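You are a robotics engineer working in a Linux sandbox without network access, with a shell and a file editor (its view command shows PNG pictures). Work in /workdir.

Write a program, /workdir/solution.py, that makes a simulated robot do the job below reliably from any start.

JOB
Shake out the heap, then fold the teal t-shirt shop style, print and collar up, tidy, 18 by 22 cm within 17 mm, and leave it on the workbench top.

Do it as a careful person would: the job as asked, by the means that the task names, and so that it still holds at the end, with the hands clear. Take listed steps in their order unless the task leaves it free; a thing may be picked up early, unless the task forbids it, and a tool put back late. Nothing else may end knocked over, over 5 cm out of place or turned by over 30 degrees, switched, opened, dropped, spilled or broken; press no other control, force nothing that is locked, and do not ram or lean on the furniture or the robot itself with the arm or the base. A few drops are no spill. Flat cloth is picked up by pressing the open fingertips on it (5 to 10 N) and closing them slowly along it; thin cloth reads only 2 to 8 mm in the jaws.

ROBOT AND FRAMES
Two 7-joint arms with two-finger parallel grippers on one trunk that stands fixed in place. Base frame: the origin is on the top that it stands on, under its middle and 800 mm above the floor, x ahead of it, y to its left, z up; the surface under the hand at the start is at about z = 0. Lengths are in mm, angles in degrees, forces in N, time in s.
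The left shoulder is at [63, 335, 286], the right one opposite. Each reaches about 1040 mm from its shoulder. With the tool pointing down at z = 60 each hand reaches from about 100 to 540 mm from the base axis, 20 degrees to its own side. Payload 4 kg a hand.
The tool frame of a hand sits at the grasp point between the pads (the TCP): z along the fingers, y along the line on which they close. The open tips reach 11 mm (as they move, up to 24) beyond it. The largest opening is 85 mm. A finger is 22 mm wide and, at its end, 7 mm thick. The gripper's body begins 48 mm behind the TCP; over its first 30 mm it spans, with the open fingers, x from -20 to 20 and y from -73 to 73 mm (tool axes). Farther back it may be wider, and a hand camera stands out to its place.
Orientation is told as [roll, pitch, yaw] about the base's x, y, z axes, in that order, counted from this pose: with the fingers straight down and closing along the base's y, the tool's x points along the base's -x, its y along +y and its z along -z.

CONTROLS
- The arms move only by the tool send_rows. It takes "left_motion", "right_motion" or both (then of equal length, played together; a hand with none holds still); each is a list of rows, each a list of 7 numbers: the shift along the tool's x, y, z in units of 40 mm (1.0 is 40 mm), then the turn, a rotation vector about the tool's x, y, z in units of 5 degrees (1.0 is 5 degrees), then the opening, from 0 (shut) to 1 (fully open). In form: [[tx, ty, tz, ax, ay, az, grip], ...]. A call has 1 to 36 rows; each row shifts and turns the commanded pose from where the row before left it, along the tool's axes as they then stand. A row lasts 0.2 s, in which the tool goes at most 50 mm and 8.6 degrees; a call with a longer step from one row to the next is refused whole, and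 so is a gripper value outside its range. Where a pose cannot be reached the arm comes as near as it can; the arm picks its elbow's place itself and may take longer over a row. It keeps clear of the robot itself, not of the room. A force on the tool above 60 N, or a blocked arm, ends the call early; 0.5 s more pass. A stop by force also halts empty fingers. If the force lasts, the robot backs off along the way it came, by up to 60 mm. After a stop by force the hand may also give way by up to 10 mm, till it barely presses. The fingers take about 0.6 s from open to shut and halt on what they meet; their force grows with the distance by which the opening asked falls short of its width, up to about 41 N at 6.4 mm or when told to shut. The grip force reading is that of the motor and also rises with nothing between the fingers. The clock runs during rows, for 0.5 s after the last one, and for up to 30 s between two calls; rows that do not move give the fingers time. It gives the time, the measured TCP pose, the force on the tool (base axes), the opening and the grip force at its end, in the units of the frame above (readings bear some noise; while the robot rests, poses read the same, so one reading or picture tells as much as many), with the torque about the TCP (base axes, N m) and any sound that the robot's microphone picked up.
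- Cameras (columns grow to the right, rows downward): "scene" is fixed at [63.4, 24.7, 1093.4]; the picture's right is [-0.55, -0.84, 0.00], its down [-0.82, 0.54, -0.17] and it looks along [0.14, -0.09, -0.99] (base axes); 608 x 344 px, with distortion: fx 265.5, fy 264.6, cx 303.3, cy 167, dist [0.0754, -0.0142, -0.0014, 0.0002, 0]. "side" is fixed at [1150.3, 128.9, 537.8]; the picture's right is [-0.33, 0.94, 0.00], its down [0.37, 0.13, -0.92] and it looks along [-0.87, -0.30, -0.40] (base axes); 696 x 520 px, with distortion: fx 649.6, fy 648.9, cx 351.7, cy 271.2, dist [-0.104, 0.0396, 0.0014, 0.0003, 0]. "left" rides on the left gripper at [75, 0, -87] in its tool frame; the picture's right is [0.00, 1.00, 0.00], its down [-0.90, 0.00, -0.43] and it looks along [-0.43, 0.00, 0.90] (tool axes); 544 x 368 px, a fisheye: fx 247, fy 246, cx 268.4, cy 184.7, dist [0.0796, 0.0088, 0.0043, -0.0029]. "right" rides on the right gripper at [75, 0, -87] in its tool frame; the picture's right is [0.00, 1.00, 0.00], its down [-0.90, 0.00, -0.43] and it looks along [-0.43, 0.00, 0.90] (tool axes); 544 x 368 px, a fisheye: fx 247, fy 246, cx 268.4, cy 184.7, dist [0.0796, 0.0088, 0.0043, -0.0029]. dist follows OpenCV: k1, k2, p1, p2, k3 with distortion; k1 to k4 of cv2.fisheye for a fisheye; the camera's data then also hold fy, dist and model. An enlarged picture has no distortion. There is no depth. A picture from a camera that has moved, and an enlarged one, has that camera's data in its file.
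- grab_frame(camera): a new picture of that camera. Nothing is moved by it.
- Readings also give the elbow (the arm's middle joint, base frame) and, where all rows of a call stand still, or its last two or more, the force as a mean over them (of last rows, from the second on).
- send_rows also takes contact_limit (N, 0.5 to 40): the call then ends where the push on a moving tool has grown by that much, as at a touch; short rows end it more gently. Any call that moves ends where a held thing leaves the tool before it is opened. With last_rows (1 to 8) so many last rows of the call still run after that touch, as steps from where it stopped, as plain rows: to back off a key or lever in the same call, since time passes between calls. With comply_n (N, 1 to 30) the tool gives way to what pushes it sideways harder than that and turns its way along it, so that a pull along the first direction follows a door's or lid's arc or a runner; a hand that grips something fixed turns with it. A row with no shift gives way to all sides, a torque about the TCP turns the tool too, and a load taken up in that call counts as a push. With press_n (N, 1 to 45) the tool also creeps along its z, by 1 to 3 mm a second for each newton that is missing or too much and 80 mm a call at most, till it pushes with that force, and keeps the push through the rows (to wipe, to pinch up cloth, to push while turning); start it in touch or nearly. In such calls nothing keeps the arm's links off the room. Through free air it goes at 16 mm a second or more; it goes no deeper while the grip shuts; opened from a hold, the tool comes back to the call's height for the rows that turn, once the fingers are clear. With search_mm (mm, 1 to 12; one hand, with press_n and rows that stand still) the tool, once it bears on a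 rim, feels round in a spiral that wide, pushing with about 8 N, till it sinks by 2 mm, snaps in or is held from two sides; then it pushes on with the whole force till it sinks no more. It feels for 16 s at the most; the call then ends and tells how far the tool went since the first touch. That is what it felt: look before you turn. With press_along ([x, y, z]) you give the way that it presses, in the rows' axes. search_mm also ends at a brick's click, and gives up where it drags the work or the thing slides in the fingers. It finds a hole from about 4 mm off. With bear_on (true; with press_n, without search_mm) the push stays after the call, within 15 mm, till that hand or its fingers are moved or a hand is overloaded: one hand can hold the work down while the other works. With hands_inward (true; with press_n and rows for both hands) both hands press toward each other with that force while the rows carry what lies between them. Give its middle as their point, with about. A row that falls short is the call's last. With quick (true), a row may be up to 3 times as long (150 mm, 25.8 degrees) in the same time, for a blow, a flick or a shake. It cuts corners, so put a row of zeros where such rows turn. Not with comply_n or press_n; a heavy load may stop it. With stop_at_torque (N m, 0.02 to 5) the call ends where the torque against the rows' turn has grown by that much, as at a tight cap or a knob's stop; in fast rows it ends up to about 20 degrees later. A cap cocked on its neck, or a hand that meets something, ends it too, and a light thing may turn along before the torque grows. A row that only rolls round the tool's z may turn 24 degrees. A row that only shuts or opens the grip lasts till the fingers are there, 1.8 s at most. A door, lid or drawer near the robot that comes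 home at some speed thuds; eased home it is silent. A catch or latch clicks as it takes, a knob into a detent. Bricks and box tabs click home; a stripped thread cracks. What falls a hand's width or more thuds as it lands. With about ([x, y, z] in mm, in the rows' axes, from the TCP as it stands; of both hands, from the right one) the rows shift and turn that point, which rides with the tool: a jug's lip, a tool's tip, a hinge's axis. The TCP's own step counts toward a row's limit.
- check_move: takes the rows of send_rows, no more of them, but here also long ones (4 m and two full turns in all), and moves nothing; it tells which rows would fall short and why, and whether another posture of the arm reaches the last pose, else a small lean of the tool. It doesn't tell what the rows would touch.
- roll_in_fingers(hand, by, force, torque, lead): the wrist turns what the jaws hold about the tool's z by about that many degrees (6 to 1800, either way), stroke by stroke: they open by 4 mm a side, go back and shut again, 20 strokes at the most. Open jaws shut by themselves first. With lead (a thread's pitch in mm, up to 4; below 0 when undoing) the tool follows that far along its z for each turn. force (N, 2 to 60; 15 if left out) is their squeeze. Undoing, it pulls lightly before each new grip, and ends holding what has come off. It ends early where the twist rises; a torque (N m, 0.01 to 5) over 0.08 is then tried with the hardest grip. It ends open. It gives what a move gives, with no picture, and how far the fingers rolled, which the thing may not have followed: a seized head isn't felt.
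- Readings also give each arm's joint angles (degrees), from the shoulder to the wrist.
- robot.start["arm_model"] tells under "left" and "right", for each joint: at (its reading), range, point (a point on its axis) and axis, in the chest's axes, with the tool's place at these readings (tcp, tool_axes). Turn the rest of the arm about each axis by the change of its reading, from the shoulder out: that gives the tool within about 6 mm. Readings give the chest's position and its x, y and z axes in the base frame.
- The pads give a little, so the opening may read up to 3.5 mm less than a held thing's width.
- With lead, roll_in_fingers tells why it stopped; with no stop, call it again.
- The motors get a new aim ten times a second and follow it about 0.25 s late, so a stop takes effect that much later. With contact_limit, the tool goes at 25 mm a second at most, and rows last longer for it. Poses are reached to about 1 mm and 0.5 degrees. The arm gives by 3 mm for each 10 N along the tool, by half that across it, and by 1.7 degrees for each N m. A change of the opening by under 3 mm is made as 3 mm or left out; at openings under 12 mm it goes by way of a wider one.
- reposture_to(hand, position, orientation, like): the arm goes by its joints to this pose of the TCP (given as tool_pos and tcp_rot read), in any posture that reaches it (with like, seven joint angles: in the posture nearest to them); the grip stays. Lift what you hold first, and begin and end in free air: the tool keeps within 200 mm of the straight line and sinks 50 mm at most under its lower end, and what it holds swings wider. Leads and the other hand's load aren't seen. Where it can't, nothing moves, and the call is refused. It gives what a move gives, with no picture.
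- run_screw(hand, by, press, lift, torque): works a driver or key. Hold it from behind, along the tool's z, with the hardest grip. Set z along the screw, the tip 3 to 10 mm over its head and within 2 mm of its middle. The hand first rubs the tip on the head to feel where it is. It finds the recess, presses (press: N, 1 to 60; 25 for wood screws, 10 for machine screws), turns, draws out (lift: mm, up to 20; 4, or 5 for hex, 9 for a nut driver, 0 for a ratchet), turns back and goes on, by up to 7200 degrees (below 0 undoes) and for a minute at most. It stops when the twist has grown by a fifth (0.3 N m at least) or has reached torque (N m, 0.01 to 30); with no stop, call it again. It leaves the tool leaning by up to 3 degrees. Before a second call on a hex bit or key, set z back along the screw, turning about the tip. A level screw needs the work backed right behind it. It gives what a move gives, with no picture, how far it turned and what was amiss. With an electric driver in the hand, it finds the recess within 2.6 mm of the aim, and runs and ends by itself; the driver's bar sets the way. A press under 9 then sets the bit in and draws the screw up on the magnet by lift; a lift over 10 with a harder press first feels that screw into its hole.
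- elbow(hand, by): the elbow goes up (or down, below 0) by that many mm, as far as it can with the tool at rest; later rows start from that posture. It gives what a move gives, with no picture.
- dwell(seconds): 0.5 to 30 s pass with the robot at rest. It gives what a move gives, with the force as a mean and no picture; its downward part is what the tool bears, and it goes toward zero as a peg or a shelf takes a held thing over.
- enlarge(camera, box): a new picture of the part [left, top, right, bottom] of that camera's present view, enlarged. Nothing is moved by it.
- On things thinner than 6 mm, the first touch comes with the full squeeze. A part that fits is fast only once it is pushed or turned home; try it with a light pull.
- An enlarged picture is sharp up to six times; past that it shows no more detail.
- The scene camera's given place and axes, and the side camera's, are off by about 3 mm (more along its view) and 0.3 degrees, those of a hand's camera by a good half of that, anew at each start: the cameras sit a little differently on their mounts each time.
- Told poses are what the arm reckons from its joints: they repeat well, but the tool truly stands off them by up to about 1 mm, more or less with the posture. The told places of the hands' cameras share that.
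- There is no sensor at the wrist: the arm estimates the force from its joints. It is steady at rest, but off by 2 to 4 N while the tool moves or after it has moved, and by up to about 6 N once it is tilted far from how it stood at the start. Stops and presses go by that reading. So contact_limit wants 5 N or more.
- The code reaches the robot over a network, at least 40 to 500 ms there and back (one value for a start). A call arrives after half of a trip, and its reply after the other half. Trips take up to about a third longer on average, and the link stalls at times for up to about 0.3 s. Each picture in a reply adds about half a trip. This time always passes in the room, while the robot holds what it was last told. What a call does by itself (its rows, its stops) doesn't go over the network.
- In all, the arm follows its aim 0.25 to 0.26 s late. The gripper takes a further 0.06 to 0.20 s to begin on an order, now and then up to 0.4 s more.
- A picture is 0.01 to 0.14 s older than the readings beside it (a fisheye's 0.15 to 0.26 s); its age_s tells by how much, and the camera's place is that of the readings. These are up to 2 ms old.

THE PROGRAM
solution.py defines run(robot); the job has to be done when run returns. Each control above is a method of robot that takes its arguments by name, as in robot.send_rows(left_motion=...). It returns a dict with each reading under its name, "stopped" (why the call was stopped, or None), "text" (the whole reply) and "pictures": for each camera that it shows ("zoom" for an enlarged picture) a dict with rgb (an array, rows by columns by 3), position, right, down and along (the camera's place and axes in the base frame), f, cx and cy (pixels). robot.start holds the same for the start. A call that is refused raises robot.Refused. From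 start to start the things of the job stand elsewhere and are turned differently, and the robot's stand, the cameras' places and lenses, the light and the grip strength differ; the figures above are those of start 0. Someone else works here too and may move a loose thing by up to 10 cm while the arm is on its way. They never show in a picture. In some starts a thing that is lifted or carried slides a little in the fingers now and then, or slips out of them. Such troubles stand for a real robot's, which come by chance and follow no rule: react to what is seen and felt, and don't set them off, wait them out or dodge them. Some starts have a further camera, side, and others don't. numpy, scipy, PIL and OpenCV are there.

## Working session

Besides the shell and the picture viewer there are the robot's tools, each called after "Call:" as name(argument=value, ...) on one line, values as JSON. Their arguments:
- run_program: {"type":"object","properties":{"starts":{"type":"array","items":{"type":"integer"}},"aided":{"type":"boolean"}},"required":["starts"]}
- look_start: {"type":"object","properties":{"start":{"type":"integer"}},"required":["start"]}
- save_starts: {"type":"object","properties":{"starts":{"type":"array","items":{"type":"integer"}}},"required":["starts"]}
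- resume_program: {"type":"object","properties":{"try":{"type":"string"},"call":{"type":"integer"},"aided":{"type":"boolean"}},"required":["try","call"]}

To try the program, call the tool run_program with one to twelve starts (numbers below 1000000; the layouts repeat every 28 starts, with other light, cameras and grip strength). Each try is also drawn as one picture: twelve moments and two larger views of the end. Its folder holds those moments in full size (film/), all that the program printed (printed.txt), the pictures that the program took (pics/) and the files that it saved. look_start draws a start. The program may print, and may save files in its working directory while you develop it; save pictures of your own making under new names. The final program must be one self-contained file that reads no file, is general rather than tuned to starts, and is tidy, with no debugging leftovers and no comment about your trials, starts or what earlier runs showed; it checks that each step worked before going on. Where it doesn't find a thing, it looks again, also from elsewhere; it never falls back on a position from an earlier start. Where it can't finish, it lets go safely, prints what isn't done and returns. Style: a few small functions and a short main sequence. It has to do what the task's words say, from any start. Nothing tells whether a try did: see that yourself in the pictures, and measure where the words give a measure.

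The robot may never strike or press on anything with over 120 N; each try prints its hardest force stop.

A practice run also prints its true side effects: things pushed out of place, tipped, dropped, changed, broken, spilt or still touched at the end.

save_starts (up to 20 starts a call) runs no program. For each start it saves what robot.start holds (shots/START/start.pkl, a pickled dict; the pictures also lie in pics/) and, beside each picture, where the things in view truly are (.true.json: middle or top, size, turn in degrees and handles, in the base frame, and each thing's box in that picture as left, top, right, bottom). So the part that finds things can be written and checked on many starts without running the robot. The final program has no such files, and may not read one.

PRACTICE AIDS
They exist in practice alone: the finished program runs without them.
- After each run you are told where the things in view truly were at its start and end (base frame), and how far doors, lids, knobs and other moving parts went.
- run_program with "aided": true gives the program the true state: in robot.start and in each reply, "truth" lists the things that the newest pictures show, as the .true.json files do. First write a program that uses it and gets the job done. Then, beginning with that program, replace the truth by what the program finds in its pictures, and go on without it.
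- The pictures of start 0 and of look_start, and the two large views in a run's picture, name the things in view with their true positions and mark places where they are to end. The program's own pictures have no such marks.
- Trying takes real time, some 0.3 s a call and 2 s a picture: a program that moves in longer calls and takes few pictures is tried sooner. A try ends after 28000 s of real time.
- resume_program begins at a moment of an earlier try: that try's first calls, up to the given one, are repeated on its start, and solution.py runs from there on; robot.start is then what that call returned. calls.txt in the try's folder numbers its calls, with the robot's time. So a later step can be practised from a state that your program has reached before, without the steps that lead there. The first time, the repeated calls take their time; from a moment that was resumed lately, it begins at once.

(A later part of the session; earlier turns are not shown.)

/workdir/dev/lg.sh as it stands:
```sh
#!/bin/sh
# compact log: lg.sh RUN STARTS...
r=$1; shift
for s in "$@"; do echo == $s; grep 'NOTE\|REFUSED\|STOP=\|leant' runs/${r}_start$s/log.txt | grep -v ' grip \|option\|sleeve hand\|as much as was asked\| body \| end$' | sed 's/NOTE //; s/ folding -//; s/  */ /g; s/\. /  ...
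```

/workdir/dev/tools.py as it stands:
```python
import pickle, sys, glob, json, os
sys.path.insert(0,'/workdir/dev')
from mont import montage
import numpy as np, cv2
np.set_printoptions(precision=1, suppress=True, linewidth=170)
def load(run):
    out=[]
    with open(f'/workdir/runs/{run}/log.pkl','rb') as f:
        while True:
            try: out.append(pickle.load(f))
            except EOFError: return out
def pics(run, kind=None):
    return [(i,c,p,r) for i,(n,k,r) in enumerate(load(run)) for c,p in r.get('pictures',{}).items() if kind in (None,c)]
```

Call:
run_program(starts=[9,21,25,34,36,10,31,35,42,51,28,44], aided=true)

```text
start 9: the program ran to its end; ended at 401 s after 134 calls; force stops 0; side effects: none; picture: runs/015_start9/film.png
truly, at the start (base frame, mm): workbench top top [275.0, 190.0, 0.0], turned -90.0 degrees; teal t-shirt middle [47.0, 808.0, 32.0], its own corners (two of the hem, then the upper outer ends) [[-31.0, 793.0, 1.0], [40.0, 810.0, 1.0], [109.0, 716.0, 1.0], [-18.0, 877.0, 1.0]], the middle of its top edge [133.0, 796.0, 5.0], 21% lying open; parts bin middle [432.0, 89.0, 38.0], turned -92.0 degrees; vise handle middle [564.0, 114.0, 47.0], turned to 0.0 degrees (shut 0.0, open 360.0); vise release button middle [516.0, 227.0, 48.0], slid to -0.0 (shut 0.0, open 6.0); long bolt middle [555.0, 324.0, 89.0], turned -90.0 degrees; vise jaw middle [564.0, 296.0, 33.0], slid to 61.6 (shut 0.0, open 97.0); test block middle [563.0, 341.0, 43.0], turned -90.0 degrees; sash bolt middle [673.0, 844.0, 236.0], slid to -0.0 (shut 0.0, open 22.0); short bolt middle [390.0, 892.0, 70.0], turned -82.0 degrees; test block middle [395.0, 910.0, 34.0], turned -82.0 degrees; sash lever middle [670.0, 870.0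, 117.0], turned to -0.0 degrees (shut 0.0, open 80.0)
truly, at the end (base frame, mm): workbench top top [275.0, 190.0, 0.0], turned -90.0 degrees; teal t-shirt middle [208.0, 104.0, 14.0], its own corners (two of the hem, then the upper outer ends) [[152.0, 179.0, 12.0], [207.0, 191.0, 13.0], [258.0, 119.0, 15.0], [155.0, 105.0, 9.0]], the middle of its top edge [191.0, 217.0, 3.0], 27% lying open; long bolt middle [555.0, 324.0, 89.0], turned -90.0 degrees; vise release button middle [516.0, 227.0, 48.0], slid to -0.0 (shut 0.0, open 6.0); test block middle [563.0, 341.0, 43.0], turned -90.0 degrees; vise jaw middle [564.0, 296.0, 33.0], slid to 61.6 (shut 0.0, open 97.0); parts bin middle [432.0, 89.0, 38.0], turned -92.0 degrees
truly, parts that move: vise handle turns from 0 (shut) to 360 (open) degrees: 0 at the start, 0 to 0 on the way, 0 at the end; vise release button slides from 0 (shut) to 6 (open) mm: -0 at the start, -0 to -0 on the way, -0 at the end; vise jaw slides from 0 (shut) to 97 (open) mm: 61.6 at the start, 61.6 to 61.6 on the way, 61.6 at the end; sash bolt slides from 0 (shut) to 22 (open) mm: -0 at the start, -0 to -0 on the way, -0 at the end; sash lever turns from 0 (shut) to 80 (open) degrees: -0 at the start, -0 to -0 on the way, -0 at the end; bench scale tare button slides from 0 (shut) to 2 (open) mm: -0 at the start, -0 to -0 on the way, -0 at the end
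Folded to 186 by 219 mm.

start 21: the program ran to its end; ended at 854 s after 300 calls; force stops 0; side effects: bin blue was pushed out of place; picture: runs/015_start21/film.png
truly, at the start (base frame, mm): workbench top top [275.0, 190.0, 0.0], turned -90.0 degrees; teal t-shirt middle [52.0, 805.0, 32.0], its own corners (two of the hem, then the upper outer ends) [[-27.0, 796.0, 1.0], [45.0, 808.0, 1.0], [107.0, 710.0, 1.0], [-8.0, 879.0, 1.0]], the middle of its top edge [137.0, 787.0, 5.0], 20% lying open; parts bin middle [432.0, 89.0, 38.0], turned -92.0 degrees; long bolt middle [555.0, 324.0, 89.0], turned -90.0 degrees; vise handle middle [564.0, 114.0, 47.0], turned to 0.0 degrees (shut 0.0, open 360.0); sash bolt middle [673.0, 844.0, 236.0], slid to -0.0 (shut 0.0, open 22.0); test block middle [563.0, 341.0, 43.0], turned -90.0 degrees; vise release button middle [516.0, 227.0, 48.0], slid to -0.0 (shut 0.0, open 6.0); vise jaw middle [564.0, 296.0, 33.0], slid to 61.6 (shut 0.0, open 97.0); short bolt middle [390.0, 892.0, 70.0], turned -82.0 degrees; sash lever middle [670.0, 870.0, 117.0], turned to -0.0 degrees (shut 0.0, open 80.0)
truly, at the end (base frame, mm): workbench top top [275.0, 190.0, 0.0], turned -90.0 degrees; teal t-shirt middle [212.0, 443.0, 16.0], its own corners (two of the hem, then the upper outer ends) [[173.0, 519.0, 13.0], [235.0, 533.0, 10.0], [243.0, 399.0, 23.0], [213.0, 481.0, 7.0]], the middle of its top edge [218.0, 556.0, 5.0], 26% lying open; long bolt middle [555.0, 324.0, 89.0], turned -90.0 degrees; vise release button middle [516.0, 227.0, 48.0], slid to -0.0 (shut 0.0, open 6.0)
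truly, parts that move: vise handle turns from 0 (shut) to 360 (open) degrees: 0 at the start, 0 to 0 on the way, 0 at the end; sash bolt slides from 0 (shut) to 22 (open) mm: -0 at the start, -0 to -0 on the way, -0 at the end; vise release button slides from 0 (shut) to 6 (open) mm: -0 at the start, -0 to -0 on the way, -0 at the end; vise jaw slides from 0 (shut) to 97 (open) mm: 61.6 at the start, 61.6 to 61.6 on the way, 61.6 at the end; sash lever turns from 0 (shut) to 80 (open) degrees: -0 at the start, -0 to -0 on the way, -0 at the end; bench scale tare button slides from 0 (shut) to 2 (open) mm: -0 at the start, -0 to -0 on the way, -0 at the end
The folds are not tidy; shaking the shirt out again.
Not done: the folds did not come out tidy.

start 25: the program ran to its end; ended at 994 s after 304 calls; force stops 0; side effects: none; picture: runs/015_start25/film.png
truly, at the start (base frame, mm): workbench top top [275.0, 190.0, 0.0], turned -90.0 degrees; teal t-shirt middle [64.0, 812.0, 32.0], its own corners (two of the hem, then the upper outer ends) [[-13.0, 832.0, 1.0], [58.0, 817.0, 1.0], [81.0, 703.0, 1.0], [35.0, 902.0, 1.0]], the middle of its top edge [137.0, 764.0, 5.0], 21% lying open; parts bin middle [432.0, 89.0, 38.0], turned -92.0 degrees; short bolt middle [390.0, 892.0, 70.0], turned -82.0 degrees; sash bolt middle [673.0, 844.0, 236.0], slid to -0.0 (shut 0.0, open 22.0); vise handle middle [564.0, 114.0, 47.0], turned to 0.0 degrees (shut 0.0, open 360.0); test block middle [395.0, 910.0, 34.0], turned -82.0 degrees; sash lever middle [670.0, 870.0, 117.0], turned to -0.0 degrees (shut 0.0, open 80.0); vise release button middle [516.0, 227.0, 48.0], slid to -0.0 (shut 0.0, open 6.0); test block middle [245.0, 890.0,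 34.0], turned -102.0 degrees; long bolt middle [555.0, 324.0, 89.0], turned -90.0 degrees; test block middle [563.0, 341.0, 43.0], turned -90.0 degrees; vise jaw middle [564.0, 296.0, 33.0], slid to 61.6 (shut 0.0, open 97.0)
truly, at the end (base frame, mm): workbench top top [275.0, 190.0, 0.0], turned -90.0 degrees; teal t-shirt middle [214.0, 429.0, 15.0], its own corners (two of the hem, then the upper outer ends) [[196.0, 509.0, 9.0], [259.0, 507.0, 8.0], [292.0, 450.0, 9.0], [207.0, 445.0, 5.0]], the middle of its top edge [214.0, 549.0, 2.0], 29% lying open; parts bin middle [432.0, 89.0, 38.0], turned -92.0 degrees
truly, parts that move: sash bolt slides from 0 (shut) to 22 (open) mm: -0 at the start, -0 to -0 on the way, -0 at the end; vise handle turns from 0 (shut) to 360 (open) degrees: 0 at the start, 0 to 0 on the way, 0 at the end; sash lever turns from 0 (shut) to 80 (open) degrees: -0 at the start, -0 to -0 on the way, -0 at the end; vise release button slides from 0 (shut) to 6 (open) mm: -0 at the start, -0 to -0 on the way, -0 at the end; vise jaw slides from 0 (shut) to 97 (open) mm: 61.6 at the start, 61.6 to 61.6 on the way, 61.6 at the end; bench scale tare button slides from 0 (shut) to 2 (open) mm: -0 at the start, -0 to -0 on the way, -0 at the end
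Folded to 191 by 216 mm.

start 34: the program ran to its end; ended at 420 s after 126 calls; force stops 0; side effects: none; picture: runs/015_start34/film.png
truly, at the start (base frame, mm): workbench top top [275.0, 240.0, 0.0], turned -90.0 degrees; teal t-shirt middle [77.0, 850.0, 32.0], its own corners (two of the hem, then the upper outer ends) [[-2.0, 856.0, 1.0], [71.0, 854.0, 1.0], [113.0, 745.0, 1.0], [34.0, 934.0, 1.0]], the middle of its top edge [157.0, 815.0, 5.0], 21% lying open; parts bin middle [432.0, 139.0, 38.0], turned -92.0 degrees; long bolt middle [555.0, 374.0, 89.0], turned -90.0 degrees; vise handle middle [564.0, 164.0, 47.0], turned to 0.0 degrees (shut 0.0, open 360.0); test block middle [563.0, 391.0, 43.0], turned -90.0 degrees; sash bolt middle [673.0, 894.0, 236.0], slid to -0.0 (shut 0.0, open 22.0); vise release button middle [516.0, 277.0, 48.0], slid to -0.0 (shut 0.0, open 6.0); vise jaw middle [564.0, 346.0, 33.0], slid to 61.6 (shut 0.0, open 97.0); short bolt middle [390.0, 942.0, 70.0], turned -82.0 degrees; sash lever middle [670.0, 920.0, 117.0], turned to -0.0 degrees (shut 0.0, open 80.0); test block middle [395.0, 960.0, 34.0], turned -82.0 degrees; test block middle [245.0, 940.0, 34.0], turned -102.0 degrees
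truly, at the end (base frame, mm): workbench top top [275.0, 240.0, 0.0], turned -90.0 degrees; teal t-shirt middle [150.0, 138.0, 15.0], its own corners (two of the hem, then the upper outer ends) [[122.0, 196.0, 14.0], [178.0, 222.0, 15.0], [225.0, 144.0, 25.0], [150.0, 126.0, 22.0]], the middle of its top edge [134.0, 265.0, 2.0], 28% lying open; long bolt middle [555.0, 374.0, 89.0], turned -90.0 degrees; vise release button middle [516.0, 277.0, 48.0], slid to -0.0 (shut 0.0, open 6.0); parts bin middle [432.0, 139.0, 38.0], turned -92.0 degrees
truly, parts that move: vise handle turns from 0 (shut) to 360 (open) degrees: 0 at the start, 0 to 0 on the way, 0 at the end; sash bolt slides from 0 (shut) to 22 (open) mm: -0 at the start, -0 to -0 on the way, -0 at the end; vise release button slides from 0 (shut) to 6 (open) mm: -0 at the start, -0 to -0 on the way, -0 at the end; vise jaw slides from 0 (shut) to 97 (open) mm: 61.6 at the start, 61.6 to 61.6 on the way, 61.6 at the end; sash lever turns from 0 (shut) to 80 (open) degrees: -0 at the start, -0 to -0 on the way, -0 at the end; bench scale tare button slides from 0 (shut) to 2 (open) mm: -0 at the start, -0 to -0 on the way, -0 at the end; silver housing bushing slides from 0 (shut) to 12 (open) mm: 0 at the start, 0 to 0 on the way, 0 at the end; red housing bushing slides from 0 (shut) to 12 (open) mm: 0 at the start, 0 to 0 on the way, 0 at the end
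Starting a fold over: the fingers closed on nothing
Folded to 193 by 225 mm.

start 36: the program ran to its end; ended at 373 s after 113 calls; force stops 0; side effects: none; picture: runs/015_start36/film.png
truly, at the start (base frame, mm): workbench top top [275.0, 240.0, 0.0], turned -90.0 degrees; teal t-shirt middle [39.0, 843.0, 32.0], its own corners (two of the hem, then the upper outer ends) [[-40.0, 838.0, 1.0], [32.0, 847.0, 1.0], [89.0, 745.0, 1.0], [-17.0, 920.0, 1.0]], the middle of its top edge [123.0, 821.0, 5.0], 20% lying open; parts bin middle [432.0, 139.0, 38.0], turned -92.0 degrees; long bolt middle [555.0, 374.0, 89.0], turned -90.0 degrees; test block middle [563.0, 391.0, 43.0], turned -90.0 degrees; vise handle middle [564.0, 164.0, 47.0], turned to 0.0 degrees (shut 0.0, open 360.0); sash bolt middle [673.0, 894.0, 236.0], slid to -0.0 (shut 0.0, open 22.0); vise jaw middle [564.0, 346.0, 33.0], slid to 61.6 (shut 0.0, open 97.0); vise release button middle [516.0, 277.0, 48.0], slid to -0.0 (shut 0.0, open 6.0); short bolt middle [390.0, 942.0, 70.0], turned -82.0 degrees; sash lever middle [670.0, 920.0, 117.0], turned to -0.0 degrees (shut 0.0, open 80.0); test block middle [395.0, 960.0, 34.0], turned -82.0 degrees; test block middle [245.0, 940.0, 34.0], turned -102.0 degrees
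truly, at the end (base frame, mm): workbench top top [275.0, 240.0, 0.0], turned -90.0 degrees; teal t-shirt middle [156.0, 112.0, 16.0], its own corners (two of the hem, then the upper outer ends) [[115.0, 193.0, 9.0], [159.0, 198.0, 13.0], [222.0, 65.0, 23.0], [99.0, 142.0, 9.0]], the middle of its top edge [142.0, 221.0, 20.0], 25% lying open; vise release button middle [516.0, 277.0, 48.0], slid to -0.0 (shut 0.0, open 6.0); long bolt middle [555.0, 374.0, 89.0], turned -90.0 degrees; parts bin middle [432.0, 139.0, 38.0], turned -92.0 degrees
truly, parts that move: vise handle turns from 0 (shut) to 360 (open) degrees: 0 at the start, 0 to 0 on the way, 0 at the end; sash bolt slides from 0 (shut) to 22 (open) mm: -0 at the start, -0 to -0 on the way, -0 at the end; vise jaw slides from 0 (shut) to 97 (open) mm: 61.6 at the start, 61.6 to 61.6 on the way, 61.6 at the end; vise release button slides from 0 (shut) to 6 (open) mm: -0 at the start, -0 to -0 on the way, -0 at the end; sash lever turns from 0 (shut) to 80 (open) degrees: -0 at the start, -0 to -0 on the way, -0 at the end; bench scale tare button slides from 0 (shut) to 2 (open) mm: -0 at the start, -0 to -0 on the way, -0 at the end; silver housing bushing slides from 0 (shut) to 12 (open) mm: 0 at the start, 0 to 0 on the way, 0 at the end; red housing bushing slides from 0 (shut) to 12 (open) mm: 0 at the start, 0 to 0 on the way, 0 at the end
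Folded to 181 by 209 mm.

start 10: the program ran to its end; ended at 363 s after 112 calls; force stops 0; side effects: none; picture: runs/015_start10/film.png
truly, at the start (base frame, mm): workbench top top [-60.0, 25.0, 0.0], turned 135.0 degrees; teal t-shirt middle [481.0, -174.0, 32.0], its own corners (two of the hem, then the upper outer ends) [[521.0, -105.0, 1.0], [487.0, -170.0, 1.0], [371.0, -160.0, 1.0], [575.0, -170.0, 1.0]], the middle of its top edge [415.0, -231.0, 5.0], 21% lying open; test block middle [456.0, -449.0, 34.0], turned 123.0 degrees; short bolt middle [355.0, -553.0, 70.0], turned 143.0 degrees; bench scale tare button middle [576.0, -518.0, 19.0], slid to -0.0 (shut 0.0, open 2.0); test block middle [364.0, -569.0, 34.0], turned 143.0 degrees; bench scale middle [554.0, -617.0, 9.0], turned 135.0 degrees
truly, at the end (base frame, mm): workbench top top [-60.0, 25.0, 0.0], turned 135.0 degrees; teal t-shirt middle [253.0, -41.0, 15.0], its own corners (two of the hem, then the upper outer ends) [[182.0, 7.0, 15.0], [221.0, 23.0, 11.0], [270.0, 15.0, 19.0], [218.0, -92.0, 10.0]], the middle of its top edge [167.0, 27.0, 2.0], 24% lying open
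truly, parts that move: bench scale tare button slides from 0 (shut) to 2 (open) mm: -0 at the start, -0 to -0 on the way, -0 at the end; sash bolt slides from 0 (shut) to 22 (open) mm: -0 at the start, -0 to -0 on the way, -0 at the end; gauge slider slides from 0 (shut) to 130 (open) mm: 0 at the start, 0 to 0 on the way, 0 at the end; sash lever turns from 0 (shut) to 80 (open) degrees: -0 at the start, -0 to -0 on the way, -0 at the end; vise release button slides from 0 (shut) to 6 (open) mm: -0 at the start, -0 to -0 on the way, -0 at the end; vise jaw slides from 0 (shut) to 97 (open) mm: 61.6 at the start, 61.6 to 61.6 on the way, 61.6 at the end; vise handle turns from 0 (shut) to 360 (open) degrees: 0 at the start, 0 to 0 on the way, 0 at the end
Folded to 167 by 221 mm.

start 31: the program ran to its end; ended at 755 s after 244 calls; force stops 0; side effects: none; picture: runs/015_start31/film.png
truly, at the start (base frame, mm): workbench top top [11.0, -46.0, 0.0], turned 135.0 degrees; teal t-shirt middle [582.0, -325.0, 32.0], its own corners (two of the hem, then the upper outer ends) [[654.0, -291.0, 1.0], [589.0, -326.0, 1.0], [499.0, -252.0, 1.0], [662.0, -376.0, 1.0]], the middle of its top edge [495.0, -335.0, 5.0], 21% lying open; short bolt middle [425.0, -623.0, 70.0], turned 143.0 degrees; test block middle [527.0, -520.0, 34.0], turned 123.0 degrees; test block middle [435.0, -640.0, 34.0], turned 143.0 degrees; bench scale tare button middle [646.0, -588.0, 19.0], slid to -0.0 (shut 0.0, open 2.0); sash bolt middle [192.0, -790.0, 236.0], slid to -0.0 (shut 0.0, open 22.0); bench scale middle [624.0, -688.0, 9.0], turned 135.0 degrees
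truly, at the end (base frame, mm): workbench top top [11.0, -46.0, 0.0], turned 135.0 degrees; teal t-shirt middle [355.0, -320.0, 14.0], its own corners (two of the hem, then the upper outer ends) [[403.0, -377.0, 8.0], [357.0, -387.0, 10.0], [361.0, -367.0, 5.0], [440.0, -277.0, 19.0]], the middle of its top edge [409.0, -427.0, 2.0], 27% lying open; sash bolt middle [192.0, -790.0, 236.0], slid to -0.0 (shut 0.0, open 22.0); short bolt middle [425.0, -623.0, 70.0], turned 143.0 degrees; sash lever middle [213.0, -806.0, 117.0], turned to -0.0 degrees (shut 0.0, open 80.0)
truly, parts that move: bench scale tare button slides from 0 (shut) to 2 (open) mm: -0 at the start, -0 to -0 on the way, -0 at the end; sash bolt slides from 0 (shut) to 22 (open) mm: -0 at the start, -0 to -0 on the way, -0 at the end; vise release button slides from 0 (shut) to 6 (open) mm: -0 at the start, -0 to -0 on the way, -0 at the end; vise jaw slides from 0 (shut) to 97 (open) mm: 61.6 at the start, 61.6 to 61.6 on the way, 61.6 at the end; vise handle turns from 0 (shut) to 360 (open) degrees: 0 at the start, 0 to 0 on the way, 0 at the end; sash lever turns from 0 (shut) to 80 (open) degrees: -0 at the start, -0 to -0 on the way, -0 at the end; gauge slider slides from 0 (shut) to 130 (open) mm: 0 at the start, 0 to 0 on the way, 0 at the end
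The folds are not tidy; shaking the shirt out again.
Folded to 190 by 223 mm.

start 35: the program ran to its end; ended at 1074 s after 332 calls; force stops 0; side effects: none; picture: runs/015_start35/film.png
truly, at the start (base frame, mm): workbench top top [-60.0, 25.0, 0.0], turned 135.0 degrees; teal t-shirt middle [511.0, -254.0, 32.0], its own corners (two of the hem, then the upper outer ends) [[557.0, -189.0, 1.0], [518.0, -250.0, 1.0], [403.0, -230.0, 1.0], [605.0, -259.0, 1.0]], the middle of its top edge [440.0, -304.0, 5.0], 21% lying open; test block middle [456.0, -449.0, 34.0], turned 123.0 degrees; short bolt middle [355.0, -553.0, 70.0], turned 143.0 degrees; bench scale tare button middle [576.0, -518.0, 19.0], slid to -0.0 (shut 0.0, open 2.0); test block middle [364.0, -569.0, 34.0], turned 143.0 degrees; bench scale middle [554.0, -617.0, 9.0], turned 135.0 degrees
truly, at the end (base frame, mm): workbench top top [-60.0, 25.0, 0.0], turned 135.0 degrees; teal t-shirt middle [268.0, -16.0, 13.0], its own corners (two of the hem, then the upper outer ends) [[196.0, 19.0, 11.0], [241.0, 53.0, 8.0], [316.0, 67.0, 13.0], [237.0, -24.0, 14.0]], the middle of its top edge [188.0, 73.0, 2.0], 27% lying open
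truly, parts that move: bench scale tare button slides from 0 (shut) to 2 (open) mm: -0 at the start, -0 to -0 on the way, -0 at the end; spray bottle trigger turns from 0 (shut) to 20 (open) degrees: -0 at the start, -0 to -0 on the way, -0 at the end; gauge slider slides from 0 (shut) to 130 (open) mm: 0 at the start, 0 to 0 on the way, 0 at the end; sash lever turns from 0 (shut) to 80 (open) degrees: -0 at the start, -0 to -0 on the way, -0 at the end; vise release button slides from 0 (shut) to 6 (open) mm: -0 at the start, -0 to -0 on the way, -0 at the end; sash bolt slides from 0 (shut) to 22 (open) mm: -0 at the start, -0 to -0 on the way, -0 at the end; vise jaw slides from 0 (shut) to 97 (open) mm: 61.6 at the start, 61.6 to 61.6 on the way, 61.6 at the end; vise handle turns from 0 (shut) to 360 (open) degrees: 0 at the start, 0 to 0 on the way, 0 at the end
The folds are not tidy; shaking the shirt out again.
Not done: the folds did not come out tidy.

start 42: the program ran to its end; ended at 882 s after 282 calls; force stops 0; side effects: none; picture: runs/015_start42/film.png
truly, at the start (base frame, mm): workbench top top [378.0, 414.0, 0.0], turned 45.0 degrees; teal t-shirt middle [164.0, -96.0, 32.0], its own corners (two of the hem, then the upper outer ends) [[199.0, -167.0, 1.0], [164.0, -103.0, 1.0], [236.0, -12.0, 1.0], [115.0, -176.0, 1.0]], the middle of its top edge [152.0, -9.0, 5.0], 21% lying open; parts bin middle [339.0, 596.0, 38.0], turned 43.0 degrees; vise release button middle [182.0, 557.0, 48.0], slid to -0.0 (shut 0.0, open 6.0); long bolt middle [86.0, 517.0, 89.0], turned 45.0 degrees; vise handle middle [227.0, 671.0, 47.0], turned to 0.0 degrees (shut 0.0, open 360.0); vise jaw middle [99.0, 543.0, 33.0], slid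 to 61.6 (shut 0.0, open 97.0); test block middle [68.0, 510.0, 43.0], turned 45.0 degrees
truly, at the end (base frame, mm): workbench top top [378.0, 414.0, 0.0], turned 45.0 degrees; teal t-shirt middle [292.0, 242.0, 5.0], its own corners (two of the hem, then the upper outer ends) [[524.0, 255.0, 4.0], [361.0, 28.0, 4.0], [63.0, 124.0, 17.0], [433.0, 398.0, 7.0]], the middle of its top edge [272.0, 199.0, 7.0], 67% lying open
truly, parts that move: vise release button slides from 0 (shut) to 6 (open) mm: -0 at the start, -0 to -0 on the way, -0 at the end; vise handle turns from 0 (shut) to 360 (open) degrees: 0 at the start, 0 to 0 on the way, 0 at the end; vise jaw slides from 0 (shut) to 97 (open) mm: 61.6 at the start, 61.6 to 61.6 on the way, 61.6 at the end; bench scale tare button slides from 0 (shut) to 2 (open) mm: -0 at the start, -0 to -0 on the way, -0 at the end; sash bolt slides from 0 (shut) to 22 (open) mm: -0 at the start, -0 to -0 on the way, -0 at the end; sash lever turns from 0 (shut) to 80 (open) degrees: -0 at the start, -0 to -0 on the way, -0 at the end
The folds are not tidy; shaking the shirt out again.
Not done: the shirt could not be laid flat and folded tidily in time

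start 51: the program ran to its end; ended at 875 s after 252 calls; force stops 2, the hardest at 60 N; side effects: none; picture: runs/015_start51/film.png
truly, at the start (base frame, mm): workbench top top [-60.0, 25.0, 0.0], turned 135.0 degrees; teal t-shirt middle [423.0, -245.0, 32.0], its own corners (two of the hem, then the upper outer ends) [[485.0, -196.0, 1.0], [430.0, -244.0, 1.0], [325.0, -194.0, 1.0], [512.0, -276.0, 1.0]], the middle of its top edge [341.0, -276.0, 5.0], 21% lying open; test block middle [456.0, -449.0, 34.0], turned 123.0 degrees; short bolt middle [355.0, -553.0, 70.0], turned 143.0 degrees; bench scale tare button middle [576.0, -518.0, 19.0], slid to -0.0 (shut 0.0, open 2.0); test block middle [364.0, -569.0, 34.0], turned 143.0 degrees
truly, at the end (base frame, mm): workbench top top [-60.0, 25.0, 0.0], turned 135.0 degrees; teal t-shirt middle [368.0, -85.0, 15.0], its own corners (two of the hem, then the upper outer ends) [[172.0, -37.0, 2.0], [239.0, -113.0, 13.0], [412.0, -175.0, 3.0], [386.0, -96.0, 1.0]], the middle of its top edge [549.0, -84.0, 9.0], 47% lying open
truly, parts that move: bench scale tare button slides from 0 (shut) to 2 (open) mm: -0 at the start, -0 to -0 on the way, -0 at the end; sash bolt slides from 0 (shut) to 22 (open) mm: -0 at the start, -0 to -0 on the way, -0 at the end; gauge slider slides from 0 (shut) to 130 (open) mm: 0 at the start, 0 to 0 on the way, 0 at the end; sash lever turns from 0 (shut) to 80 (open) degrees: -0 at the start, -0 to -0 on the way, -0 at the end; vise release button slides from 0 (shut) to 6 (open) mm: -0 at the start, -0 to -0 on the way, -0 at the end; vise jaw slides from 0 (shut) to 97 (open) mm: 61.6 at the start, 61.6 to 61.6 on the way, 61.6 at the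 end; vise handle turns from 0 (shut) to 360 (open) degrees: 0 at the start, 0 to 0 on the way, 0 at the end
The folds are not tidy; shaking the shirt out again.
Starting a step over: stopped in row 1 (right hand): the force on the tool passed its limit at 60 N (the readings are from after the stop)
Not done: the shirt could not be laid flat and folded tidily in time

start 28: the program ran to its end; ended at 642 s after 222 calls; force stops 0; side effects: none; picture: runs/015_start28/film.png
truly, at the start (base frame, mm): workbench top top [11.0, -46.0, 0.0], turned 135.0 degrees; teal t-shirt middle [549.0, -244.0, 32.0], its own corners (two of the hem, then the upper outer ends) [[594.0, -179.0, 1.0], [555.0, -241.0, 1.0], [440.0, -222.0, 1.0], [643.0, -248.0, 1.0]], the middle of its top edge [479.0, -296.0, 5.0], 21% lying open; short bolt middle [425.0, -623.0, 70.0], turned 143.0 degrees; test block middle [527.0, -520.0, 34.0], turned 123.0 degrees; test block middle [435.0, -640.0, 34.0], turned 143.0 degrees; bench scale tare button middle [646.0, -588.0, 19.0], slid to -0.0 (shut 0.0, open 2.0); bench scale middle [624.0, -688.0, 9.0], turned 135.0 degrees; gauge slider middle [419.0, -908.0, 202.0], slid to 0.0 (shut 0.0, open 130.0); sash bolt middle [192.0, -790.0, 236.0], slid to -0.0 (shut 0.0, open 22.0); height gauge middle [454.0, -875.0, 147.0], turned 135.0 degrees; sash lever middle [213.0, -806.0, 117.0], turned to -0.0 degrees (shut 0.0, open 80.0)
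truly, at the end (base frame, mm): workbench top top [11.0, -46.0, 0.0], turned 135.0 degrees; teal t-shirt middle [357.0, -316.0, 13.0], its own corners (two of the hem, then the upper outer ends) [[419.0, -375.0, 8.0], [346.0, -388.0, 10.0], [323.0, -370.0, 13.0], [403.0, -297.0, 12.0]], the middle of its top edge [407.0, -425.0, 2.0], 28% lying open; sash bolt middle [192.0, -790.0, 236.0], slid to -0.0 (shut 0.0, open 22.0); short bolt middle [425.0, -623.0, 70.0], turned 143.0 degrees; sash lever middle [213.0, -806.0, 117.0], turned to -0.0 degrees (shut 0.0, open 80.0)
truly, parts that move: bench scale tare button slides from 0 (shut) to 2 (open) mm: -0 at the start, -0 to -0 on the way, -0 at the end; gauge slider slides from 0 (shut) to 130 (open) mm: 0 at the start, 0 to 0 on the way, 0 at the end; sash bolt slides from 0 (shut) to 22 (open) mm: -0 at the start, -0 to -0 on the way, -0 at the end; sash lever turns from 0 (shut) to 80 (open) degrees: -0 at the start, -0 to -0 on the way, -0 at the end; vise release button slides from 0 (shut) to 6 (open) mm: -0 at the start, -0 to -0 on the way, -0 at the end; vise jaw slides from 0 (shut) to 97 (open) mm: 61.6 at the start, 61.6 to 61.6 on the way, 61.6 at the end; vise handle turns from 0 (shut) to 360 (open) degrees: 0 at the start, 0 to 0 on the way, 0 at the end
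The folds are not tidy; shaking the shirt out again.
Folded to 183 by 228 mm.

start 44: the program ran to its end; ended at 391 s after 132 calls; force stops 0; side effects: none; picture: runs/015_start44/film.png
truly, at the start (base frame, mm): workbench top top [187.0, 11.0, 0.0], turned -135.0 degrees; teal t-shirt middle [368.0, 545.0, 32.0], its own corners (two of the hem, then the upper outer ends) [[307.0, 596.0, 1.0], [365.0, 552.0, 1.0], [336.0, 439.0, 1.0], [380.0, 639.0, 1.0]], the middle of its top edge [413.0, 471.0, 5.0], 21% lying open; long bolt middle [480.0, -93.0, 89.0], turned -135.0 degrees; vise release button middle [384.0, -133.0, 48.0], slid to -0.0 (shut 0.0, open 6.0); test block middle [498.0, -86.0, 43.0], turned -135.0 degrees; vise jaw middle [467.0, -119.0, 33.0], slid to 61.6 (shut 0.0, open 97.0); parts bin middle [227.0, -172.0, 38.0], turned -137.0 degrees; vise handle middle [338.0, -247.0, 47.0], turned to 0.0 degrees (shut 0.0, open 360.0); test block middle [661.0, 527.0, 34.0], turned -147.0 degrees; short bolt middle [765.0, 426.0, 70.0], turned -127.0 degrees
truly, at the end (base frame, mm): workbench top top [187.0, 11.0, 0.0], turned -135.0 degrees; teal t-shirt middle [340.0, 387.0, 13.0], its own corners (two of the hem, then the upper outer ends) [[316.0, 453.0, 14.0], [369.0, 459.0, 9.0], [366.0, 426.0, 9.0], [265.0, 394.0, 14.0]], the middle of its top edge [342.0, 504.0, 2.0], 28% lying open
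truly, parts that move: vise release button slides from 0 (shut) to 6 (open) mm: -0 at the start, -0 to -0 on the way, -0 at the end; vise jaw slides from 0 (shut) to 97 (open) mm: 61.6 at the start, 61.6 to 61.6 on the way, 61.6 at the end; vise handle turns from 0 (shut) to 360 (open) degrees: 0 at the start, 0 to 0 on the way, 0 at the end; bench scale tare button slides from 0 (shut) to 2 (open) mm: -0 at the start, -0 to -0 on the way, -0 at the end; sash bolt slides from 0 (shut) to 22 (open) mm: -0 at the start, -0 to -0 on the way, -0 at the end; sash lever turns from 0 (shut) to 80 (open) degrees: -0 at the start, -0 to -0 on the way, -0 at the end; gauge slider slides from 0 (shut) to 130 (open) mm: 0 at the start, 0 to 0 on the way, 0 at the end
Folded to 177 by 221 mm.
```

```bash
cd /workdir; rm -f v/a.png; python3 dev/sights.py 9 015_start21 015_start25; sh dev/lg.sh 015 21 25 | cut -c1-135
```

```text
== 21
#12 t=29.9 area 26836 share 0.19 print 0 []
#29 t=100.7 area 55256 share 0.29 print 0 ['tip']
#29 t=100.7 chosen [ 80 432 128] costs [107]
#54 t=160.2 area 59808 share 0.33 print 0 ['ends']
#71 t=211.1 area 44772 share 0.30 print 0 ['tip']
#71 t=211.1 chosen [296 648 -45] costs [170]
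#91 t=264.4 area 73660 share 0.41 print 0 ['ends']
#91 t=264.4 chosen [ 80 432 128] costs [148]
#110 t=308.2 area 102128 share 0.64 print 2516 ['cuffs']
#110 t=308.2 chosen [ 296 -216 -165] costs [1828]
#131 t=372.3 area 131764 share 0.77 print 7016 ['hem']
#131 t=372.3 chosen [ 80 432 128] costs [358, 366]
#154 t=443.0 area 104288 share 0.56 print 0 ['cuffs']
#154 t=443.0 chosen [ 296 -216 -165] costs [1735]
#174 t=505.6 area 127792 share 0.66 print 0 ['hem']
#174 t=505.6 chosen [ 320 120 -172] costs [1780, 1639]
#199 t=571.2 area 106392 share 0.43 print 0 ['hem']
#199 t=571.2 chosen [320 624 -45] costs [296, 267]
#225 t=638.8 area 100044 share 0.48 print 0 ['cuffs']
#225 t=638.8 chosen [ 320 120 -172] costs [1580]
#252 t=703.6 fold cost 811 own 72 via [[[131, -402], [196, -402], [92, -402]], [[189, -102], [254, -102], [48, -102]]]
#252 t=703.6 area 129528 share 0.71 print 0 ready
#252 t=703.6 fold cost 811 own 72 via [[[131, -402], [196, -402], [92, -402]], [[189, -102], [254, -102], [48, -102]]]
#266 t=752.3 rect [321 436] made 1 bounds [[-221.0, -421.0], [100.0, 15.0]] fill 0.77 print 0 frame [271 117 188] tidy True
#266 t=752.3 fold cost 252 own 244 via [[[-127, -384], [-127, -384], [-29, -384]], [[-185, -105], [-185, -105], [21, -105]]]
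#281 t=799.4 rect [181 439] made 2 bounds [[-90.0, -426.0], [90.0, 13.0]] fill 0.93 print 0 frame [258 115 187] tidy True
#281 t=799.4 fold cost 96 own 95 via [[[-61, -23], [-61, -23], [-61, -424]], [[67, -36], [67, -36], [67, -411]]]
#300 t=852.9 rect [195 207] made 3 bounds [[-98.0, -194.0], [98.0, 13.0]] fill 0.83 print 6816 frame [208 365 184] tidy False
== 25
#11 t=33.1 area 29484 share 0.19 print 0 []
#28 t=100.8 area 44296 share 0.29 print 272 ['tip']
#28 t=100.8 chosen [ 80 432 128] costs [131]
#46 t=154.1 area 74376 share 0.42 print 5300 ['ends']
#63 t=202.7 area 52064 share 0.28 print 0 ['tip']
#63 t=202.7 chosen [ 80 432 128] costs [140]
#81 t=260.4 area 101244 share 0.58 print 0 ['ends']
#96 t=324.2 area 56828 share 0.32 print 0 ['tip']
#96 t=324.2 chosen [ 80 432 128] costs [161, 921]
#116 t=386.1 area 104880 share 0.62 print 0 ['ends']
#131 t=450.3 area 51944 share 0.30 print 0 ['tip']
#131 t=450.3 chosen [ 80 432 128] costs [156, 885]
#151 t=510.2 area 107412 share 0.62 print 1284 ['ends']
#166 t=572.0 area 46996 share 0.28 print 352 ['tip']
#166 t=572.0 chosen [ 80 432 128] costs [148, 804]
#186 t=634.3 area 104708 share 0.57 print 652 ['ends']
#186 t=634.3 chosen [ 296 -216 -165] costs [1659]
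#207 t=700.1 area 130496 share 0.75 print 6820 ['hem']
#207 t=700.1 chosen [344 600 -52] costs [295, 277]
#231 t=777.0 area 96748 share 0.54 print 160 ['cuffs']
#231 t=777.0 chosen [ 296 96 -180] costs [1799]
REFUSED reposture_to right [201 345 174] it found no way there; nothing moved
#255 t=836.9 fold cost 719 own 83 via [[[127, -397], [222, -397], [126, -397]], [[188, -105], [283, -105], [79, -105]]]
#255 t=836.9 area 128704 share 0.71 print 0 ready
#255 t=836.9 fold cost 719 own 83 via [[[127, -397], [222, -397], [126, -397]], [[188, -105], [283, -105], [79, -105]]]
#271 t=889.1 rect [325 431] made 1 bounds [[-240.0, -419.0], [85.0, 12.0]] fill 0.75 print 0 frame [215 94 180] tidy True
#271 t=889.1 fold cost 255 own 194 via [[[-125, -399], [-125, -399], [-60, -399]], [[-170, -103], [-170, -103], [-23, -103]]]
#285 t=936.0 rect [174 432] made 2 bounds [[-87.0, -419.0], [87.0, 13.0]] fill 0.96 print 0 frame [221 95 180] tidy True
#285 t=936.0 fold cost 101 own 100 via [[[-65, -35], [-65, -35], [-65, -412]], [[63, -29], [63, -29], [63, -418]]]
#303 t=993.5 rect [191 216] made 3 bounds [[-96.0, -203.0], [96.0, 13.0]] fill 0.92 print 5116 frame [203 350 176] tidy True
```

View /workdir/v/a.png

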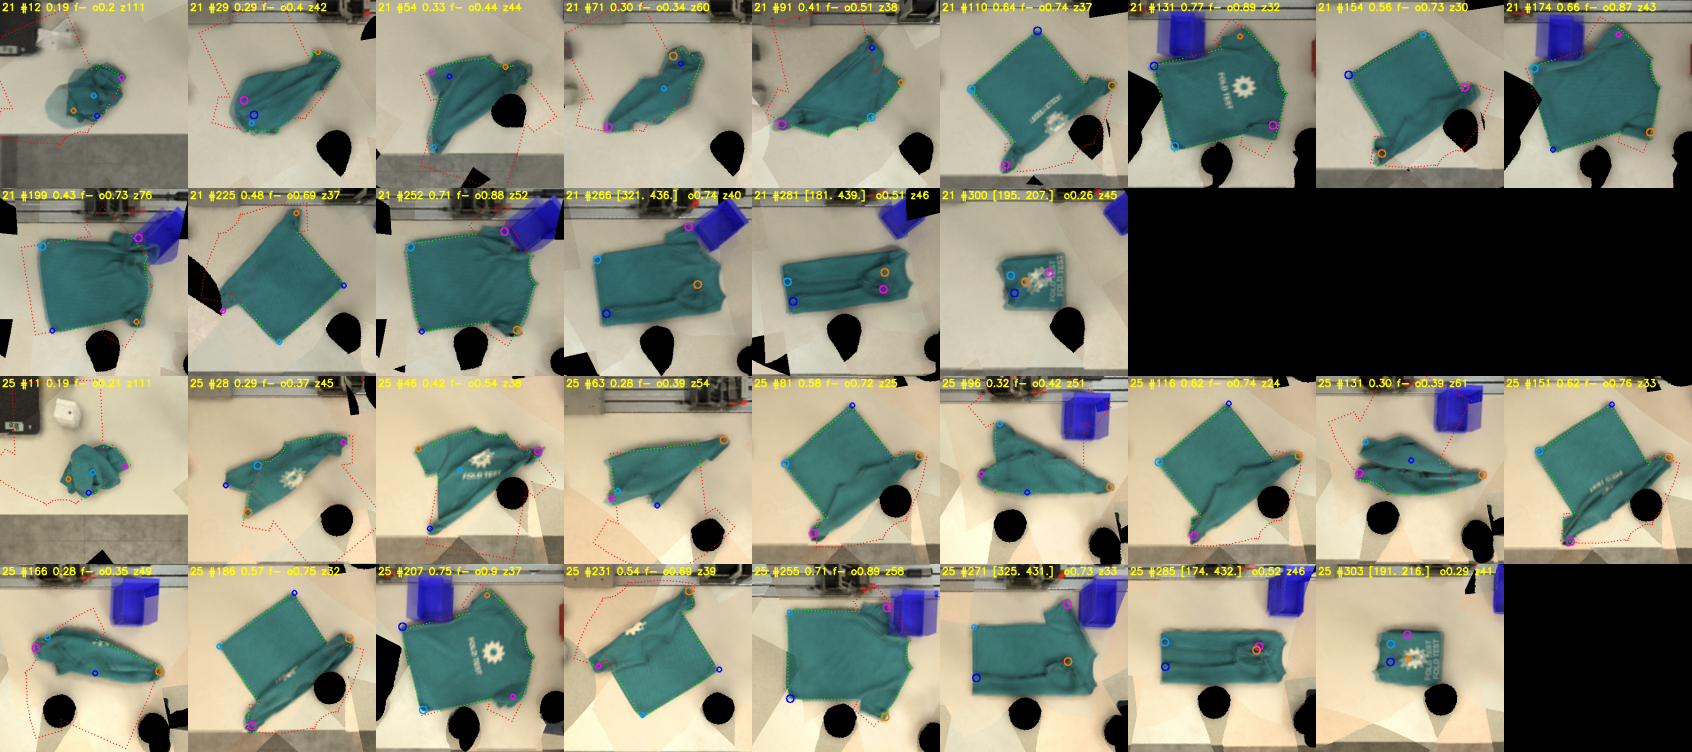

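```bash
cd /workdir; rm -f v/a.png; python3 dev/sights.py 10 015_start35:6: 015_start42:6: 015_start51:5:; grep -h "option" runs/015_start25/log.txt | sed 's/NOTE //; s/  */ /g' | head -8; grep -h " body " runs/015_start21/log.txt | sed -n 9,9p; sh dev/lg.sh 015 35 | tail -12 | cut -c1-150; grep -B7 -A3 "passed its limit" runs/015_start51/log.txt | grep -v TRUTH | cut -c1-190 | head -24
```

```text
#81 t=260.4 option 1 reach 23 lay 383 folding 1261 goal [ 296. -216. -165.]
#81 t=260.4 option -1 reach 1166 lay 315 folding 1668 goal [176. -48. 158.]
#116 t=386.1 option 1 reach 42 lay 383 folding 1262 goal [ 296. -216. -165.]
#116 t=386.1 option -1 reach 1470 lay 302 folding 1618 goal [176. -48. 158.]
#151 t=510.2 option 1 reach 23 lay 384 folding 1250 goal [ 296. -216. -165.]
#151 t=510.2 option -1 reach 1170 lay 333 folding 1518 goal [ 344. 144. -165.]
#186 t=634.3 option 1 reach 23 lay 376 folding 1259 goal [ 296. -216. -165.]
#186 t=634.3 option -1 reach 1091 lay 302 folding 1588 goal [176. -48. 158.]
NOTE #174 t=505.6 body 0.79 low [-203. -418.] high [214.  10.]
#248 t=771.9 area 76480 share 0.37 print 0 ['ends']
#248 t=771.9 chosen [ 176 -288 120] costs [49, 435]
#267 t=834.8 area 133708 share 0.71 print 24 ['cuffs']
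#267 t=834.8 chosen [ 440 -336 -135] costs [292, 401]
#285 t=904.3 fold cost 160 own 27 via [[[-126, -394], [-251, -394], [-157, -394]], [[-166, -105], [-291, -105], [-131, -105]]]
#285 t=904.3 area 132380 share 0.76 print 0 ready
#285 t=904.3 fold cost 160 own 27 via [[[-126, -394], [-251, -394], [-157, -394]], [[-166, -105], [-291, -105], [-131, -105]]]
#299 t=957.3 rect [288 429] made 1 bounds [[-85.0, -421.0], [203.0, 8.0]] fill 0.83 print 0 frame [ 493 -274 220] tidy True
#299 t=957.3 fold cost 16 own 16 via [[[124, -394], [124, -394], [54, -394]], [[176, -109], [176, -109], [25, -109]]]
#313 t=1007.8 rect [178 432] made 2 bounds [[-89.0, -419.0], [89.0, 13.0]] fill 0.94 print 0 frame [ 487 -274 220] tidy True
#313 t=1007.8 fold cost 34 own 34 via [[[-69, -34], [-69, -34], [-69, -413]], [[68, -31], [68, -31], [68, -416]]]
#332 t=1072.5 rect [183 226] made 3 bounds [[-91.0, -213.0], [91.0, 13.0]] fill 0.91 print 7260 frame [318 -85 217] tidy False
PLAN fold_places (array([[ 440., -336., -135.],        [ 176.,    0.,   38.], 3.0s
NOTE #186 t=649.6 sleeve hand 184 260 best place [ 440. -336. -135.] 116
PLAN strip (array([ 260., -354.]), array([152.,  72.,  52.])) 0.7s
NOTE #186 t=649.6 grip left cost 10 swivel 0 lean 0.0
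NOTE #186 t=649.6 grip left cost 0 swivel 0 lean 0.0
#187 reposture_to t=665.5 real=2307 hand=left position=[304, 142, 174] like=[37, 11, 0, 122, 0, 47, -23]
     l p=[304.4, 142.0, 173.6] r=[0, 0, 165] F=[-2.4, -0.7, -2.1] w=84.7 g=0.1 q=[37, 11, -1, 122, 0, 47, -23]
#188 reposture_to t=673.0 real=2316 hand=right position=[60, -662, 354] like=[-90, 7, 0, 91, 0, 87, 0] STOP=stopped (right hand): the force on the tool passed its limit at 60 N (the readings
     r p=[117.1, -659.7, 356.1] r=[11, -2, 104] F=[-5.1, -2.7, -2.9] w=85.3 g=0.0 q=[-74, 5, -5, 94, 12, 85, -7]
     stops so far: 1, the hardest at 60 N | stopped (right hand): the force on the tool passed its limit at 60 N (the readings are from after the stop); the commanded pose is now the measure
#189 send_rows t=674.1 real=2317 right_motion=1
     r p=[119.1, -656.4, 356.5] r=[8, -3, 103] F=[20.2, 12.8, -2.2] w=85.3 g=0.0 q=[-76, 5, -4, 93, 8, 86, -6]
     stops so far: 1, the hardest at 60 N
#190 send_rows t=675.5 real=2319 right_motion=1 STOP=stopped in row 1 (right hand): the force on the tool passed its limit at 60 N (the readings are from
     r p=[120.9, -657.8, 356.5] r=[10, -2, 103] F=[0.0, 0.1, -1.0] w=85.3 g=0.1 q=[-74, 5, -4, 94, 10, 85, -8]
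     stops so far: 2, the hardest at 60 N
#191 send_rows t=677.3 real=2321 right_motion=4
```

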